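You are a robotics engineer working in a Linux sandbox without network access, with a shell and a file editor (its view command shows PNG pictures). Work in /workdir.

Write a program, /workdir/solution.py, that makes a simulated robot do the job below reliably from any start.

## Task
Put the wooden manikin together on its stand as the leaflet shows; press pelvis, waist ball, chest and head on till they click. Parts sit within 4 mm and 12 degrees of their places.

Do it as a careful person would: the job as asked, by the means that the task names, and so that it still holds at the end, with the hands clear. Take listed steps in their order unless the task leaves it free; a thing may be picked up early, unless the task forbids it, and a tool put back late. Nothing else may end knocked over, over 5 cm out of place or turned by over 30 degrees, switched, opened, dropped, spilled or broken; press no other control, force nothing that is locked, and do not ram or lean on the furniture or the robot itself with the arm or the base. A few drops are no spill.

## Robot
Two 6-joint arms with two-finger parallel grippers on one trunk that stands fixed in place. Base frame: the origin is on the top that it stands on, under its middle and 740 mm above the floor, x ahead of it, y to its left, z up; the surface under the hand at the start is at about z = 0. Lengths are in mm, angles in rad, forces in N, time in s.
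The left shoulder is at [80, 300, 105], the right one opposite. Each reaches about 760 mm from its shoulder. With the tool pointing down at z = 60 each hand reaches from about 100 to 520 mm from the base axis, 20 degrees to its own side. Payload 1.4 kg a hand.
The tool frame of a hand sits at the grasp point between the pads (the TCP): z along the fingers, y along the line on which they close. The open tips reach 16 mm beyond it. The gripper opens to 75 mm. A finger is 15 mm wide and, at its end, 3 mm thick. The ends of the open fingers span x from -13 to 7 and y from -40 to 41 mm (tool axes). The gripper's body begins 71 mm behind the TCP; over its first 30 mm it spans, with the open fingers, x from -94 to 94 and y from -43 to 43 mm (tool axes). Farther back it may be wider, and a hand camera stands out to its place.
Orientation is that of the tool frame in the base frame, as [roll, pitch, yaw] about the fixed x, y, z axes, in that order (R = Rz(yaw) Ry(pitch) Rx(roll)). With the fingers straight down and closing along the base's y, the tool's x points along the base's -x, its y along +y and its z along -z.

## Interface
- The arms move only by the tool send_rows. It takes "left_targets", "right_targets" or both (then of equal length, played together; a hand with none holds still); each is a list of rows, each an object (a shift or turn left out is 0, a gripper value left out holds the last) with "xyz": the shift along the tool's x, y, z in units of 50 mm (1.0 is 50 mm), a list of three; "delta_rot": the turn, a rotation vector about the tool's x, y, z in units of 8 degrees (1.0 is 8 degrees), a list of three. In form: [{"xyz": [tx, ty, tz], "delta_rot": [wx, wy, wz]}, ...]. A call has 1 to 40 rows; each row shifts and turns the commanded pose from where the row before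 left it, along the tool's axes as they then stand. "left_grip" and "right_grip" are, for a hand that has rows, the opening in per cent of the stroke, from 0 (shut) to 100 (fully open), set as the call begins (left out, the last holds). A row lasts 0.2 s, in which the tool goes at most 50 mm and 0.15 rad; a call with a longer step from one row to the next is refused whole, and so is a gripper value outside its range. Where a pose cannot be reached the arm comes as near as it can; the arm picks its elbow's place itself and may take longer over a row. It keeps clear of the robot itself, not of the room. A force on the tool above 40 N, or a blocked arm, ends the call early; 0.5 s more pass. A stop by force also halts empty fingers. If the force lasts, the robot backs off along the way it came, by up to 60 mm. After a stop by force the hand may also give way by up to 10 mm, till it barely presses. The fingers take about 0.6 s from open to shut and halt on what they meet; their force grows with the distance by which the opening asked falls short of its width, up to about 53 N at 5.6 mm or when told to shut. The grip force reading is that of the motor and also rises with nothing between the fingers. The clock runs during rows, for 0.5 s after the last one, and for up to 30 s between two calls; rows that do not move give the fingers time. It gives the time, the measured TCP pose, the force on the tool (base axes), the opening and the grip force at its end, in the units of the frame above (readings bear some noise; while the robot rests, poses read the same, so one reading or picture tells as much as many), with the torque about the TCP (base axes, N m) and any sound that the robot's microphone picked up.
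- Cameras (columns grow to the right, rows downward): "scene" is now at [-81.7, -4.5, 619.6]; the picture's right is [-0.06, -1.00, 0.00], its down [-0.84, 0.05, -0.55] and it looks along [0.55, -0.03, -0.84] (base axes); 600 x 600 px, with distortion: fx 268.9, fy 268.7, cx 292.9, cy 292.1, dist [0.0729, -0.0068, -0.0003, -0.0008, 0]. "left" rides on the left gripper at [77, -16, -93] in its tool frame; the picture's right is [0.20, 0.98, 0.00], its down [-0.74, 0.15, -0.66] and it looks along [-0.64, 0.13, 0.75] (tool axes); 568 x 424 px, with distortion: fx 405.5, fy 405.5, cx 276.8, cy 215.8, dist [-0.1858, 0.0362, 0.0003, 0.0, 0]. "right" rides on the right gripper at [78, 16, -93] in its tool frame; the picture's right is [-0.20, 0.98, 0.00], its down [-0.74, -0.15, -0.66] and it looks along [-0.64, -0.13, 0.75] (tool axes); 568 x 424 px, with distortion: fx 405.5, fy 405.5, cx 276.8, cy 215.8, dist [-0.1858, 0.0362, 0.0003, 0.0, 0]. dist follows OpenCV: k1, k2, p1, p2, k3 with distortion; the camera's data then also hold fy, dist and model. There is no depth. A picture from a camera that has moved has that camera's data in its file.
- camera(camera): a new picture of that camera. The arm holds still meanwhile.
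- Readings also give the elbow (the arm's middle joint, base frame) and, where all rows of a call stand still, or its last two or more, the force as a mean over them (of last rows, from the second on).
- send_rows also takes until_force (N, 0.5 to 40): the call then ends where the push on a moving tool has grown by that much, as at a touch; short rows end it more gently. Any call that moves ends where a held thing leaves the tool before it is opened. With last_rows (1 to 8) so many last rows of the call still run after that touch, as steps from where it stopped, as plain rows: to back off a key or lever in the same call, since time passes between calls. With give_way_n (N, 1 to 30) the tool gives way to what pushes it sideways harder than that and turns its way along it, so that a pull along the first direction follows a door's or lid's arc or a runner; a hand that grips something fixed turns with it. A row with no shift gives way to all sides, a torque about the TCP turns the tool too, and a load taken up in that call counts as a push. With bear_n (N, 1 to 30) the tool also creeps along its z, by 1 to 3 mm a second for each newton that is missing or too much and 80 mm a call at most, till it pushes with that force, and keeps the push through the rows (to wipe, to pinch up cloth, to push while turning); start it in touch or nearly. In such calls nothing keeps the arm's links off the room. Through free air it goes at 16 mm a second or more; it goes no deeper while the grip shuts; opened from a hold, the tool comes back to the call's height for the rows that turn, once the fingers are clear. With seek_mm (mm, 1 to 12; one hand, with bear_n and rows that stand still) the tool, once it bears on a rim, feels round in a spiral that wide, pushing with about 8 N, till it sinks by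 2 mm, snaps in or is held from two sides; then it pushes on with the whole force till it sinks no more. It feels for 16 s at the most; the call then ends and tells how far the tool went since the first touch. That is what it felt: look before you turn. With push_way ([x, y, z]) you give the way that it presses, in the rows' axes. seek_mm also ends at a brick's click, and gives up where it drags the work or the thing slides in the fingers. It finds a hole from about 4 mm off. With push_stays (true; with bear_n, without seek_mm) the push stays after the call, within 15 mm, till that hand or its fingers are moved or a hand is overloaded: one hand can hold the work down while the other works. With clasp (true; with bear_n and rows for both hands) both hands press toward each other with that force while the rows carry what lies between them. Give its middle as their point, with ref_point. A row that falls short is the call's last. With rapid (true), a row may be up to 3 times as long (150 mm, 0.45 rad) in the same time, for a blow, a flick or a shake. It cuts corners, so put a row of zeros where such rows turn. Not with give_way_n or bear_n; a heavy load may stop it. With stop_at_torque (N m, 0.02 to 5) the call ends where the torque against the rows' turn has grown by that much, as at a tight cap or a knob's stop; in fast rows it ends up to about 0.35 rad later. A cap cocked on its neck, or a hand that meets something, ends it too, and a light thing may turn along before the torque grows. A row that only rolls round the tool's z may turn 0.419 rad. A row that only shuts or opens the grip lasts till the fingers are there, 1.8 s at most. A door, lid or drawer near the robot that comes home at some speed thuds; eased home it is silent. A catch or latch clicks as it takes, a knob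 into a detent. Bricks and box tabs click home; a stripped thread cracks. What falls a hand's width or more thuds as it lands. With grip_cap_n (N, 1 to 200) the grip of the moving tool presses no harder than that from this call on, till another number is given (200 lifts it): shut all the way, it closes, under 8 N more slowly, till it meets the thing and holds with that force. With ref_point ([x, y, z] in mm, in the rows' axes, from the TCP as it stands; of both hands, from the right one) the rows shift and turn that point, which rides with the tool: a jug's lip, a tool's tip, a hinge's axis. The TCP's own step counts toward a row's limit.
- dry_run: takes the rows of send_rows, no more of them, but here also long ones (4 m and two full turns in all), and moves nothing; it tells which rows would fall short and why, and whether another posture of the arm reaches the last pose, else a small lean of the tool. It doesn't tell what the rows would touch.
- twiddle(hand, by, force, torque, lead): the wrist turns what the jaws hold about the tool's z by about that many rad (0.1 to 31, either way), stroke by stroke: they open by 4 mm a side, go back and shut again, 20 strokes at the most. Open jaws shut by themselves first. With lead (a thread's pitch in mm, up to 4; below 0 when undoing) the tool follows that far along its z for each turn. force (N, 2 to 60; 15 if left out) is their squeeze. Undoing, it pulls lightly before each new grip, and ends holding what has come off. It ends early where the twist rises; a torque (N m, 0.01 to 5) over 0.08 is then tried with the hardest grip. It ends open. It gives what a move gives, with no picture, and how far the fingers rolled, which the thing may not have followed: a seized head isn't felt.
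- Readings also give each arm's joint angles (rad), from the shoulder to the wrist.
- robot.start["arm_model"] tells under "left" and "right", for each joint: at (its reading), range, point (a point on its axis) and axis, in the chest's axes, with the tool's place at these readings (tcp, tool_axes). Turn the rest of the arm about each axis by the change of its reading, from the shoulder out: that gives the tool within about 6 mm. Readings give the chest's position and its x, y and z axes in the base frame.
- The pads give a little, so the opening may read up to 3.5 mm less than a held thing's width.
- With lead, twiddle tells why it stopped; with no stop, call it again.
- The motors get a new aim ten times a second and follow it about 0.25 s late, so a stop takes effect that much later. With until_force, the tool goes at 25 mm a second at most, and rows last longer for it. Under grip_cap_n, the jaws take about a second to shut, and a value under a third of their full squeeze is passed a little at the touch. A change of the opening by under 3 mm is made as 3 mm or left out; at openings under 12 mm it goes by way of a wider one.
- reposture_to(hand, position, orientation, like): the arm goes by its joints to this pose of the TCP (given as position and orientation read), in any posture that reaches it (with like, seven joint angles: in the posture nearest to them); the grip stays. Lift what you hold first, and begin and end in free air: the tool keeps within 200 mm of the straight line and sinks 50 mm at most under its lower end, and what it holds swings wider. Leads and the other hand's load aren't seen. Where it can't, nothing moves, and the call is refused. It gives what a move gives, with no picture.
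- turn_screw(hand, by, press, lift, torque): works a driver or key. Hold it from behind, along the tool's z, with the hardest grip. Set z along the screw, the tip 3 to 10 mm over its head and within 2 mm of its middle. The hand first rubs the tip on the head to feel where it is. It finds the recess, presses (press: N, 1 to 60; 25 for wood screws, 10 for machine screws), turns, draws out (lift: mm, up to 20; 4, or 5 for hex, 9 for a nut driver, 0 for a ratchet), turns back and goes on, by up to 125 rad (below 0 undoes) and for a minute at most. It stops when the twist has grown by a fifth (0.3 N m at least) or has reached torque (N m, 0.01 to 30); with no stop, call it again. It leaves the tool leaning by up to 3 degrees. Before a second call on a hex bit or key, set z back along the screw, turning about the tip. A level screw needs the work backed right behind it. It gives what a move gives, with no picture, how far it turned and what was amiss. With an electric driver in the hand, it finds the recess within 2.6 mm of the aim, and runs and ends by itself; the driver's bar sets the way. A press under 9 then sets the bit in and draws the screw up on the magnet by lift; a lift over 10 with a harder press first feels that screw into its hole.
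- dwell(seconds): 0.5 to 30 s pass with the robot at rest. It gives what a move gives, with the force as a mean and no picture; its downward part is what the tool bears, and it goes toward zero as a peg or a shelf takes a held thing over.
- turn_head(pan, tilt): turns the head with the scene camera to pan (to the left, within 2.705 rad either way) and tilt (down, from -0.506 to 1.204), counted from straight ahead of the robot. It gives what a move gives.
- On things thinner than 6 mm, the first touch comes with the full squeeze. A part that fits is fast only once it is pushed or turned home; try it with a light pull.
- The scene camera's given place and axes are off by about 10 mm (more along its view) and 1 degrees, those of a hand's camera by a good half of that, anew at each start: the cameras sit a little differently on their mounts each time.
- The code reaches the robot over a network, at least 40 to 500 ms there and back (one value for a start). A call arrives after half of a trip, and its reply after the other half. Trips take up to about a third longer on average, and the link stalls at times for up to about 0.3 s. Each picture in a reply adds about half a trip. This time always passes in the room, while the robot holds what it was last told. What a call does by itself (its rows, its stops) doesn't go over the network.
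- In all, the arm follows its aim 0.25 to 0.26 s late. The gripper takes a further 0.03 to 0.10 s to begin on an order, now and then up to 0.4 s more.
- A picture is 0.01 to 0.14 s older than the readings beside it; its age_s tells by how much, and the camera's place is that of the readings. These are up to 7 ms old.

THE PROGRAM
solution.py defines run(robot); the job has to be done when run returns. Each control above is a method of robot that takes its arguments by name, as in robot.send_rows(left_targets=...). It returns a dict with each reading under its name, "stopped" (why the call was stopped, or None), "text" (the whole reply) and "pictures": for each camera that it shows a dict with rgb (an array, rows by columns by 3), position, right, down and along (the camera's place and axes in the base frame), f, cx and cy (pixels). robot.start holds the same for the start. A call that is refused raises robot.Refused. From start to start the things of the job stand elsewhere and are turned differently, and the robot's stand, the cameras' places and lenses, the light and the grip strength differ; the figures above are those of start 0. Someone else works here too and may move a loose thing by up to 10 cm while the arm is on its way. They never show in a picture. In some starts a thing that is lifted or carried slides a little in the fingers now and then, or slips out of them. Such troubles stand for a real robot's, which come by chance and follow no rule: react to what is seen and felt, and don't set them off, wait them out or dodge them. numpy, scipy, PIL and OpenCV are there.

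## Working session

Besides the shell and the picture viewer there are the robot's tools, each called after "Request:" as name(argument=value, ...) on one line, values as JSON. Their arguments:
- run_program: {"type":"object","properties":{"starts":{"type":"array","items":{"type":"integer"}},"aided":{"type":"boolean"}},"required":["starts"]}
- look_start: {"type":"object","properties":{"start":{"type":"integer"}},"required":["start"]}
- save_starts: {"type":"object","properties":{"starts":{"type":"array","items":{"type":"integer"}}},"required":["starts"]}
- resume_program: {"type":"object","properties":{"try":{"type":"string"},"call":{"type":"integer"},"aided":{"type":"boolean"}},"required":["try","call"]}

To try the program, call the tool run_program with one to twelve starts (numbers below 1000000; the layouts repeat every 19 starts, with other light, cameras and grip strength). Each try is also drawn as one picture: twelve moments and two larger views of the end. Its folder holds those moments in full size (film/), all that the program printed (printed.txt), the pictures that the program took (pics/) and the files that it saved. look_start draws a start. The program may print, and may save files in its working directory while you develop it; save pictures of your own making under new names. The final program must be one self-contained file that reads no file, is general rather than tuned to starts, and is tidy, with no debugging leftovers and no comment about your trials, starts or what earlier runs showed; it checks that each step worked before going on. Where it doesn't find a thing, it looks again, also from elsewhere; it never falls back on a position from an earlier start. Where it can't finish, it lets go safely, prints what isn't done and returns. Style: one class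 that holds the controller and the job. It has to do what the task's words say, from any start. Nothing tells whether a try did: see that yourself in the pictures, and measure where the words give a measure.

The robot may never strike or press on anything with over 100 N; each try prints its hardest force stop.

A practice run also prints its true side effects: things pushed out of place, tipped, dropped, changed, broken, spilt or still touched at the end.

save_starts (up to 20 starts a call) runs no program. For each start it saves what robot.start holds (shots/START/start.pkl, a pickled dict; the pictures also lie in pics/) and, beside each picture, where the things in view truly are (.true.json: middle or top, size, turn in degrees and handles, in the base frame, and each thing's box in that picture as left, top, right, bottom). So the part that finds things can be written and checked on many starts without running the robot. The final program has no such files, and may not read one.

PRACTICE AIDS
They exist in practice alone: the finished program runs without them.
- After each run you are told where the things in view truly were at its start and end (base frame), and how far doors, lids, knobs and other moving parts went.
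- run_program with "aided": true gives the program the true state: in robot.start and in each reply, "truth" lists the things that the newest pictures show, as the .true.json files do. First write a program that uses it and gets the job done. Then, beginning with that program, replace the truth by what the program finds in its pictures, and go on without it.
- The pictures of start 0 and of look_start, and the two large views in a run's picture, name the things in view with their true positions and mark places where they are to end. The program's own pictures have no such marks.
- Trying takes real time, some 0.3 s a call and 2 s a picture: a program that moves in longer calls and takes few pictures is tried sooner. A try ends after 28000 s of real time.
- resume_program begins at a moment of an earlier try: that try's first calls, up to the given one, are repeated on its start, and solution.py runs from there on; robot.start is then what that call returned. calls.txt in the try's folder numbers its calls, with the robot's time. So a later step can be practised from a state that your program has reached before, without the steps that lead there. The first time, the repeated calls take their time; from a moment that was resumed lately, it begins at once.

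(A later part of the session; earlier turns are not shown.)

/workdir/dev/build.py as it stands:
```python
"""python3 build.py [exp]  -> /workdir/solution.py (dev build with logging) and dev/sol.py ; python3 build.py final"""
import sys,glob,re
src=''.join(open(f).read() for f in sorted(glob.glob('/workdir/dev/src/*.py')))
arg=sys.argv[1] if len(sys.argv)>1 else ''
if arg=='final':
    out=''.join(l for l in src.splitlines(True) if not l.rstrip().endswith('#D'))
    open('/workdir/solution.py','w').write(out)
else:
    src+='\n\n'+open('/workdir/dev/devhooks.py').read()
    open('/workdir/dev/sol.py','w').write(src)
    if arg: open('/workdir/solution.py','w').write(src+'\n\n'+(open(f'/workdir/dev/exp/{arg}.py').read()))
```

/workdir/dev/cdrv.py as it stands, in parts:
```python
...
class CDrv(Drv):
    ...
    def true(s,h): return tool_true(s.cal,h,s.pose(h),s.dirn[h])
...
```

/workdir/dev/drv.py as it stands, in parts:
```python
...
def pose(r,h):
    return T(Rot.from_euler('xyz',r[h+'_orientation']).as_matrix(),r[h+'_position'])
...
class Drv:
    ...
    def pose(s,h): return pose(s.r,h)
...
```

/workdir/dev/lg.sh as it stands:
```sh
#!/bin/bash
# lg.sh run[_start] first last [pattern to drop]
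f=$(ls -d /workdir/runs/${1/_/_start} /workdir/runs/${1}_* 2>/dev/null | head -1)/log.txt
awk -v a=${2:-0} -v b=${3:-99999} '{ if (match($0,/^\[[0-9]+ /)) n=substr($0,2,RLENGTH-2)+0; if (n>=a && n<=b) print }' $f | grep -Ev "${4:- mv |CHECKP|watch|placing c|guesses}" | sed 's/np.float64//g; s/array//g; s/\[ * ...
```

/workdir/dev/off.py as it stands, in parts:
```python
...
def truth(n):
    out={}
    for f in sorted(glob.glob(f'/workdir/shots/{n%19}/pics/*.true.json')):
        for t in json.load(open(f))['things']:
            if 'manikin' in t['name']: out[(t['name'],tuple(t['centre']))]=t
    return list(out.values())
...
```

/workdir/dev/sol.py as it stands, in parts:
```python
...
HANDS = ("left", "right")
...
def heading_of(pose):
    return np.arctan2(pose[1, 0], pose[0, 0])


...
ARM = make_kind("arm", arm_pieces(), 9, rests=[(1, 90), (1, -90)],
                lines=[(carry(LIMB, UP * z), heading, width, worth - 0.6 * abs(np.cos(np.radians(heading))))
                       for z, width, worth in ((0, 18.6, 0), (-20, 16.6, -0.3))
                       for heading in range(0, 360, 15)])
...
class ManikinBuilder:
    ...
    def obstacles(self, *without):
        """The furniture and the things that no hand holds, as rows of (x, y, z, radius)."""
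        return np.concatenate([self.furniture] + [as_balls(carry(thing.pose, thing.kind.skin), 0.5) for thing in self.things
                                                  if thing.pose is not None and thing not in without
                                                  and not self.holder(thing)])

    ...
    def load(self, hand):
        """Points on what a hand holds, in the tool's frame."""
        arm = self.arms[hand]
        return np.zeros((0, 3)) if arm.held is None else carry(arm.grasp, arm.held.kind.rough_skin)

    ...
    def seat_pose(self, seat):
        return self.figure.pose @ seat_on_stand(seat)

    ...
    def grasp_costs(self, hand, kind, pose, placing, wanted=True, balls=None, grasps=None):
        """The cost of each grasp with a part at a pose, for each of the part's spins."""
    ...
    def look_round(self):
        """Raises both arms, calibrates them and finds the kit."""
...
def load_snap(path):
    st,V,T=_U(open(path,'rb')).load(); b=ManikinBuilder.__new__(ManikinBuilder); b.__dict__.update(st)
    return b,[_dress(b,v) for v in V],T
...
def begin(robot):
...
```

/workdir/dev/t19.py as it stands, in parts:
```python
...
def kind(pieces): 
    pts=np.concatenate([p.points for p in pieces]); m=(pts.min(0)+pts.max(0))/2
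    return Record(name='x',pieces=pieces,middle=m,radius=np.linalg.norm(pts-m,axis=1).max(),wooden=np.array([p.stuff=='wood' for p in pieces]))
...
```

```bash
cd /workdir/dev; W=170 ./lg.sh 027_14 1131 1250 'CHECKP|watch|placing c|guesses|  down| miss| mv |in hand' | head -50;  W=170 ./lg.sh 027_14 1150 1166 'CHECKP|watch|placing c|guesses' | head -30; ls /workdir/runs/027_start14 | grep -v '^[sv]_\|^ck' 
```

```text
[1131 2546s] LEFT waist ball [-0.33 0.31 0.53 0.15 -0.54 -0.01] 0.71 116 True
[1131 2550s] PLAN chest right 7.39 [428.92 -29.37 24.19] [140.65 20.68 16.1 ] [-4.76 0. 40.45] [0.95 0. 0.31]
[1134 2559s] recheck chest [-0.23 0.31 0.82 0.01 0.56 -0.16] 0.86 142
[1151 2596s] recheck chest [0.24 -0.45 0.2 2.4 2.86 -0.82] 0.72 137
[1151 2596s] PLAN chest left 0.42 [146.79 -10.62 16.31] [337.73 -48.57 219.66] [-4.76 0. 43.55] [0.95 0. -0.31]
[1154 2604s] recheck chest [0.16 -1.58 0.4 0.86 -0.06 0.29] 0.87 153
[1163 2620s] SETBACK the left arm stopped: stopped in row 12 (left hand): the held thing left the tool; the commanded pose is now the measured one
[1176 2647s] search [265.99 14.02 0. ] 6
[1176 2648s] blob [251.99 69.02] 9.71 chest 0.84 474
[1176 2648s] PLAN chest right 1.1 [253.88 35.47 30.38] [337.73 -48.57 219.66] [0. 0.99 39.1 ] [-0. -0.99 -0.1 ]
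[1180 2655s] recheck chest [-0.52 0.16 -0.44 0.91 -1.43 -0.8 ] 0.69 123
[1205 2712s] seated [-0.39 0.24 1.85]
[1206 2716s] press [0. 0. 0.] [0.37 0.04 2.55] [-0.06, 0.19, 0.78] False
[1207 2721s] press [0.19 0.02 4. ] [0.32 0.06 1.69] [-1.41, 0.12, 2.64] False
[1208 2725s] press [0.16 0.03 7. ] [0.8 0.11 2.11] [1.0, 0.52, 7.11] False
[1209 2729s] press [0.4 0.06 10. ] [0.76 0.06 2.38] [-0.35, -0.36, 9.44] False
[1210 2733s] press [0.38 0.03 13. ] [0.17 0.34 2.34] [1.54, -0.7, 13.92] False
[1211 2738s] press [0.09 0.17 16. ] [0.09 -0.15 2.52] [0.05, 0.73, 14.37] False
[1212 2742s] press [0.04 -0.08 20. ] [0.64 -0.59 -2.86] [0.82, 0.88, 17.84] True
[1218 2756s] LEFT chest [-0.04 0.32 0.24 -0.05 0.04 -2.23] 0.66 220 True
[1218 2758s] PLAN arm left 3.46 [436.2 184.42 144.58] [340.49 -26.14 271.49] [-2.47 30. 4.6 ] [0.22 -0.84 -0.5 ]
[1221 2766s] recheck arm [0.83 2.1 0.35 -0.28 -0.41 2.16] 0.64 92
[1242 2807s] seated [-0.39 -0.47 0.45]
[1247 2814s] LEFT left arm [-0.4 -0.19 0.74 -2.46 -0.63 1.93] 0.72 188 False
[1247 2817s] SETBACK no hand gets at the arm
[1247 2817s] SETBACK no hand gets at the arm
[1247 2817s] SETBACK no hand gets at the arm
[1247 2818s] Traceback (most recent call last):
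 File "solution.py", line 1817, in build
 self.advance([seat for seat in empty if seat.kind is empty[0].kind])
 ~~~~~~~~~~~~^^^^^^^^^^^^^^^^^^^^^^^^^^^^^^^^^^^^^^^^^^^^^^^^^^^^^^^^
 File "solution.py", line 1795, in advance
 self.take_next(seats[0].kind, [self.seat_pose(seat) for seat in seats])
 ~~~~~~~~~~~~~~^^^^^^^^^^^^^^^^^^^^^^^^^^^^^^^^^^^^^^^^^^^^^^^^^^^^^^^^^
 File "solution.py", line 1764, in take_next
 raise Setback(f"no hand gets at the {kind.name}")
RuntimeError: no hand gets at the arm

During handling of the above exception, another exception occurred:

Traceback (most recent call last):
 File "solution.py", line 1932, in run
 try: b.build()
 ~~~~~~~^^
 File "solution.py", line 1820, in build
 log('SETBACK',setback); self.count_setback() #D
 ~~~~~~~~~~~~~~~~~~^^
 File "solution.py", line 1926, in _count
 if _LOG['n']>_LOG.get('most',6): raise Exception('too many setbacks')
 ^^^^^^^^^^^^^^^^^^^^^^^^^^^^^^^^^^^^
[1150 2595s] mv r 9 at [165.8 4.2 62. ] lag [-0.6 -1.6 -0.8] F [0.0, -1.3, -1.4] gap 69.9 0.1 
[1151 2596s] recheck chest [0.24 -0.45 0.2 2.4 2.86 -0.82] 0.72 137
[1151 2596s] PLAN chest left 0.42 [146.79 -10.62 16.31] [337.73 -48.57 219.66] [-4.76 0. 43.55] [0.95 0. -0.31]
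[1152 2600s] mv r 25 at [293.3 -418.6 238.8] lag [-2. -2.2 0.3] F [0.3, 0.3, 1.2] gap 69.9 0.1 
[1153 2603s] mv l 24 at [189.5 21.4 64.8] lag [-0.7 1. 1.5] F [-0.2, -0.2, 1.2] gap 75.0 0.1 
[1154 2604s] recheck chest [0.16 -1.58 0.4 0.86 -0.06 0.29] 0.87 153
[1155 2605s] mv l 2 at [185.1 17.5 46. ] lag [-0.5 1. 1.2] F [2.5, -0.4, 1.9] gap 75.0 0.1 
[1156 2606s] mv l 5 at [180.6 17.1 24.8] lag [-0.7 2.2 -0.5] F [0.6, 0.3, 0.0] gap 75.0 0.0 
[1157 2607s] mv l 2 at [179.9 16.7 23.9] lag [-1.3 3.5 -1.5] F [2.6, -1.8, -0.4] gap 75.0 0.1 
[1158 2607s] mv l 2 at [180.2 13.8 23.9] lag [-1.3 2.2 -2.4] F [-1.1, 1.1, -0.4] gap 75.0 0.1 
[1159 2608s] mv l 1 {'left_grip': 0.0, 'grip_cap_n': 30.0} at [180.6 13.3 24.2] lag [-0.9 1.7 -2.1] F [0.6, -0.4, 0.3] gap 61.0 26.2 
[1160 2610s] mv l 7 at [179.4 14.3 51.2] lag [-2. 2.7 -5. ] F [2.4, -1.7, -1.0] gap 61.0 26.2 
[1161 2611s] in hand [-0.86 0.53 -0.97 0.67 -1.57 -0.43] 0.72 161
[1162 2612s] mv r 1 {'right_grip': 100.0} at [292.7 -419. 238.3] lag [-2.6 -2.7 -0.1] F [-0.4, 1.4, -2.6] gap 75.0 0.0 
[1163 2620s] mv l 23 at [270.8 15.7 164.8] lag [-74.4 66.9 -115.9] F [2.8, -4.2, 4.1] gap 31.3 0.0 stopped in row 12 (left hand): the held thing left the tool; the comman
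[1163 2620s] SETBACK the left arm stopped: stopped in row 12 (left hand): the held thing left the tool; the commanded pose is now the measured one
[1165 2623s] mv l 9 at [176.1 8.1 155.1] lag [2.7 -0.5 -1.6] F [-0.2, 1.5, -1.3] gap 0.0 4.2 
calls.txt
film
film.png
log.txt
pics
printed.txt
solution.py
```

```bash
cd /workdir/dev; W=200 ./lg.sh 027_2 98 110 'CHECKP|watch|placing c|guesses' | head -30; python3 - <<'E'
import json
for n in (0,):
    d=json.load(open(f'/workdir/shots/{n}/pics/000_scene.true.json'))
    for t in d['things']: print(t['name'],t['centre'],t.get('size'))
E
```

```text
[98 250s] mv l 16 at [249.6 307.6 72.2] lag [-0.3 0.3 2.7] F [-0.2, -0.8, 1.5] gap 59.8 0.0 
[99 251s] recheck foot [-0.21 -0.46 1.37 -0.1 -0.73 0.68] 0.58 93
[100 252s] mv l 2 at [249.4 308.3 53.5] lag [-0.4 0.4 2.4] F [2.8, 0.7, 1.8] gap 59.8 0.1 
[101 253s] mv l 5 at [249.5 308.7 33.7] lag [-0.6 0.9 2.6] F [0.2, -0.1, 1.0] gap 59.8 0.1 
[102 255s] mv l 1 {'left_grip': 0.0, 'grip_cap_n': 30.0} at [249.4 308.2 31.9] lag [-0.7 0.1 0.8] F [3.4, 0.3, 0.2] gap 44.1 27.5 
[103 258s] mv l 8 at [250.2 309.3 57.9] lag [0. 1.3 -3.2] F [0.2, -0.9, -1.8] gap 44.1 27.9 
[104 259s] in hand [0.68 -0.27 0.8 1.41 -1.04 -1.42] 0.62 91
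[105 265s] mv r 16 at [295.1 -405.9 232.8] lag [0.5 0.2 1.1] F [2.5, 0.2, 1.4] gap 74.9 0.1 
[106 274s] mv l 29 at [290.6 -13.2 213.5] lag [32.2 -4.9 150.5] F [2.1, -1.8, 1.6] gap 0.0 32.2 stopped in row 21 (left hand): the held thing left the tool; the commanded pose is now the measured one 
[106 274s] SETBACK the left arm stopped: stopped in row 21 (left hand): the held thing left the tool; the commanded pose is now the measured one
[108 279s] mv l 12 at [296.5 24.9 205.8] lag [0.3 -1.1 -1.4] F [1.0, -1.7, 0.6] gap 0.0 32.8 
[110 283s] mv r 16 at [203.3 -178.2 202.2] lag [0.5 -2.2 0.4] F [0.0, -1.4, 1.5] gap 74.9 0.0 
manikin foot [224.0, 218.0, 25.0] [19.0, 44.0, 31.0]
manikin shin [381.0, 49.0, 44.0] [21.0, 21.0, 69.0]
manikin thigh [231.0, 35.0, 46.0] [26.0, 26.0, 73.0]
manikin foot [468.0, 127.0, 25.0] [19.0, 44.0, 31.0]
manikin shin [215.0, 95.0, 44.0] [21.0, 21.0, 69.0]
manikin thigh [221.0, -139.0, 46.0] [26.0, 26.0, 73.0]
manikin arm [425.0, 211.0, 88.0] [47.0, 19.0, 130.0]
manikin arm [425.0, -281.0, 88.0] [47.0, 19.0, 130.0]
manikin pelvis [148.0, -69.0, 21.0] [62.0, 38.0, 41.0]
manikin waist ball [307.0, -177.0, 26.0] [30.0, 30.0, 33.0]
manikin chest [440.0, -23.0, 27.0] [62.0, 38.0, 63.0]
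manikin head [196.0, -292.0, 17.0] [32.0, 32.0, 48.0]
folded orange t-shirt [335.0, 432.0, 31.0] [215.0, 244.0, 21.0]
folded orange t-shirt [343.0, 437.0, 10.0] [215.0, 244.0, 21.0]
blue towel [329.0, -541.0, 27.0] None
white tray [370.0, -540.0, 13.0] [220.0, 290.0, 25.0]
```

```bash
cd /workdir/dev; export OMP_NUM_THREADS=1 OPENBLAS_NUM_THREADS=1; cat > t23.py <<'E'
from off import *
b,_,_=load_snap('/workdir/runs/027_start14/ck_1247.pkl')
for t in b.things: print(t.kind.name, None if t.pose is None else (t.pose[:3,3], t.pose[:3,2], np.degrees(heading_of(t.pose))))
arm=[t for t in b.things if t.kind is ARM][0]
seat=[s for s in b.seats if s.pose is None][0]; goal=b.seat_pose(seat); balls=b.obstacles(arm)
for h in HANDS:
    print(h,b.arms[h].barred)
    for bl in (None,balls):
        t=b.grasp_costs(h,ARM,arm.pose,False,balls=bl)[:,0]; l=b.grasp_costs(h,ARM,goal,True,balls=bl)[:,0]
        print(h,bl is None,len(t),np.isfinite(t).sum(),np.isfinite(l).sum(),np.isfinite(t+l).sum())
E
python3 t23.py
```

```text
stand (array([338.31, -46.3 ,   8.58]), array([ 0., -0.,  1.]), np.float64(-2.4670788529358294))
post (array([436.22, 184.43,   9.01]), array([0., 0., 1.]), np.float64(-1.3264615261996058))
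post (array([ 420.45, -275.26,    9.  ]), array([ 0., -0.,  1.]), np.float64(176.61486016948228))
arm (array([ 420.45, -275.07,  144.42]), array([ 0.  , -0.02,  1.  ]), np.float64(178.17409909188993))
head (array([ 330.49, -217.7 ,   16.71]), array([-0.07, -0.97,  0.23]), np.float64(-95.76959184258932))
left [array([0.96, 0.07, 1.57, 1.15, 2.04, 1.08])]
left True 2213 19 50 19
left False 2213 0 0 0
right []
right True 2213 89 153 12
right False 2213 44 81 0
```

```bash
cd /workdir/dev; export OMP_NUM_THREADS=1 OPENBLAS_NUM_THREADS=1; cat > t24.py <<'E'
from off import *
R={}
for n in range(19):
    T=truth(n); A=[t['centre'] for t in T if t['name']=='manikin arm']; s=np.mean(A,0)[:2]-[90,5]
    print(n,s,len(T),[ (t['name'][8:11],t['tilt']) for t in T if t['tilt']>10 and t['name'][8:] in('foot','shin','thigh')])
    for t in T: R.setdefault(t['name'][8:],[]).append(np.r_[np.array(t['centre'][:2])-s,t['centre'][:2],t['tilt']])
for k,v in R.items():
    v=np.array(v); print(k,len(v),v.min(0),v.max(0),sorted(v[:,4].round().astype(int).tolist())[::3])
E
python3 t24.py; ls /workdir/runs/*/v_survey.pkl /workdir/runs/*/survey.pkl; cat exp/survey*.py 2>/dev/null | head -30; ls exp
```

```text
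0 [335. -40.] 12 []
1 [ 335. -140.] 14 []
2 [285.  10.] 12 []
3 [335. -40.] 13 [('thi', 85)]
4 [ 335. -140.] 14 []
5 [335. -40.] 12 []
6 [335. -40.] 13 [('thi', 83)]
7 [335. -40.] 13 [('thi', 83)]
8 [285. -90.] 14 [('foo', 24)]
9 [ 335. -190.] 14 []
10 [335.  10.] 12 [('shi', 82)]
11 [ 335. -140.] 14 []
12 [335. -40.] 13 []
13 [ 335. -140.] 14 []
14 [335. -40.] 12 []
15 [ 335. -140.] 14 [('foo', 90)]
16 [335. -90.] 14 [('foo', 90)]
17 [285.  10.] 12 []
18 [ 335. -140.] 14 [('foo', 90)]
foot 38 [-142.  -36.  193.  -76.    0.] [154. 344. 489. 306.  90.] [0, 0, 0, 0, 0, 0, 0, 0, 0, 0, 0, 0, 90]
shin 38 [-205. -155.  130. -317.    0.] [ 69. 225. 404. 231.  82.] [0, 0, 0, 0, 0, 0, 0, 0, 0, 0, 0, 0, 0]
thigh 38 [-238. -133.   97. -273.    0.] [ 71. 222. 406. 167.  85.] [0, 0, 0, 0, 0, 0, 0, 0, 0, 0, 0, 0, 83]
arm 38 [  90. -241.  375. -431.    3.] [ 90. 251. 425. 261.   3.] [3, 3, 3, 3, 3, 3, 3, 3, 3, 3, 3, 3, 3]
pelvis 19 [-215. -155.  105. -295.    0.] [ 73. 111. 408.  71.  17.] [0, 0, 0, 0, 0, 0, 17]
waist ball 19 [-249. -159.   86. -237.    0.] [ 70. 178. 405.  63. 125.] [0, 0, 0, 0, 0, 0, 125]
chest 18 [-142. -285.  193. -425.   83.] [186. 145. 521.  84.  85.] [83, 85, 85, 85, 85, 85]
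head 17 [-177. -369.  135. -409.   74.] [150.  31. 485. -19.  97.] [74, 76, 76, 76, 77, 77]
stand 13 [   0.    0.  285. -190.    0.] [  0.   0. 335. -40.   0.] [0, 0, 0, 0, 0]
kit board 9 [ 125.    0.  410. -190.    0.] [125.   0. 460. -90.   0.] [0, 0, 0]
leaflet 3 [ 272.    0.  607. -190.    0.] [ 272.    0.  607. -140.    0.] [0]
/workdir/runs/010_start10/survey.pkl
/workdir/runs/010_start15/survey.pkl
/workdir/runs/010_start16/survey.pkl
/workdir/runs/010_start3/survey.pkl
/workdir/runs/010_start7/survey.pkl
/workdir/runs/010_start8/survey.pkl
/workdir/runs/012_start0/v_survey.pkl
/workdir/runs/021_start0/v_survey.pkl
/workdir/runs/027_start1/v_survey.pkl
/workdir/runs/027_start13/v_survey.pkl
/workdir/runs/027_start14/v_survey.pkl
/workdir/runs/027_start17/v_survey.pkl
/workdir/runs/027_start2/v_survey.pkl
/workdir/runs/027_start4/v_survey.pkl
/workdir/runs/027_start5/v_survey.pkl
/workdir/runs/027_start9/v_survey.pkl
def run(robot):
    b=begin(robot); views=b.survey()
    r=robot.camera(camera='scene')
    _pk.dump(dict(views=views,scene=r['pictures']['scene']),open('survey.pkl','wb'))
d1.py
h1.py
i1.py
i2.py
i3.py
insp.py
j1.py
j2.py
j3.py
joints.py
k1.py
main.py
survey.py
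```

```bash
cd /workdir/dev; cp -r src /workdir/tmp/src_bak4; cat > exp/survey.py <<'E'
def run(robot):
    b=begin(robot)
    def stop(v): raise KeyError
    b.calibrate=stop
    with suppress(KeyError): b.look_round()
E
python3 build.py survey
```

```text
(no output)
```

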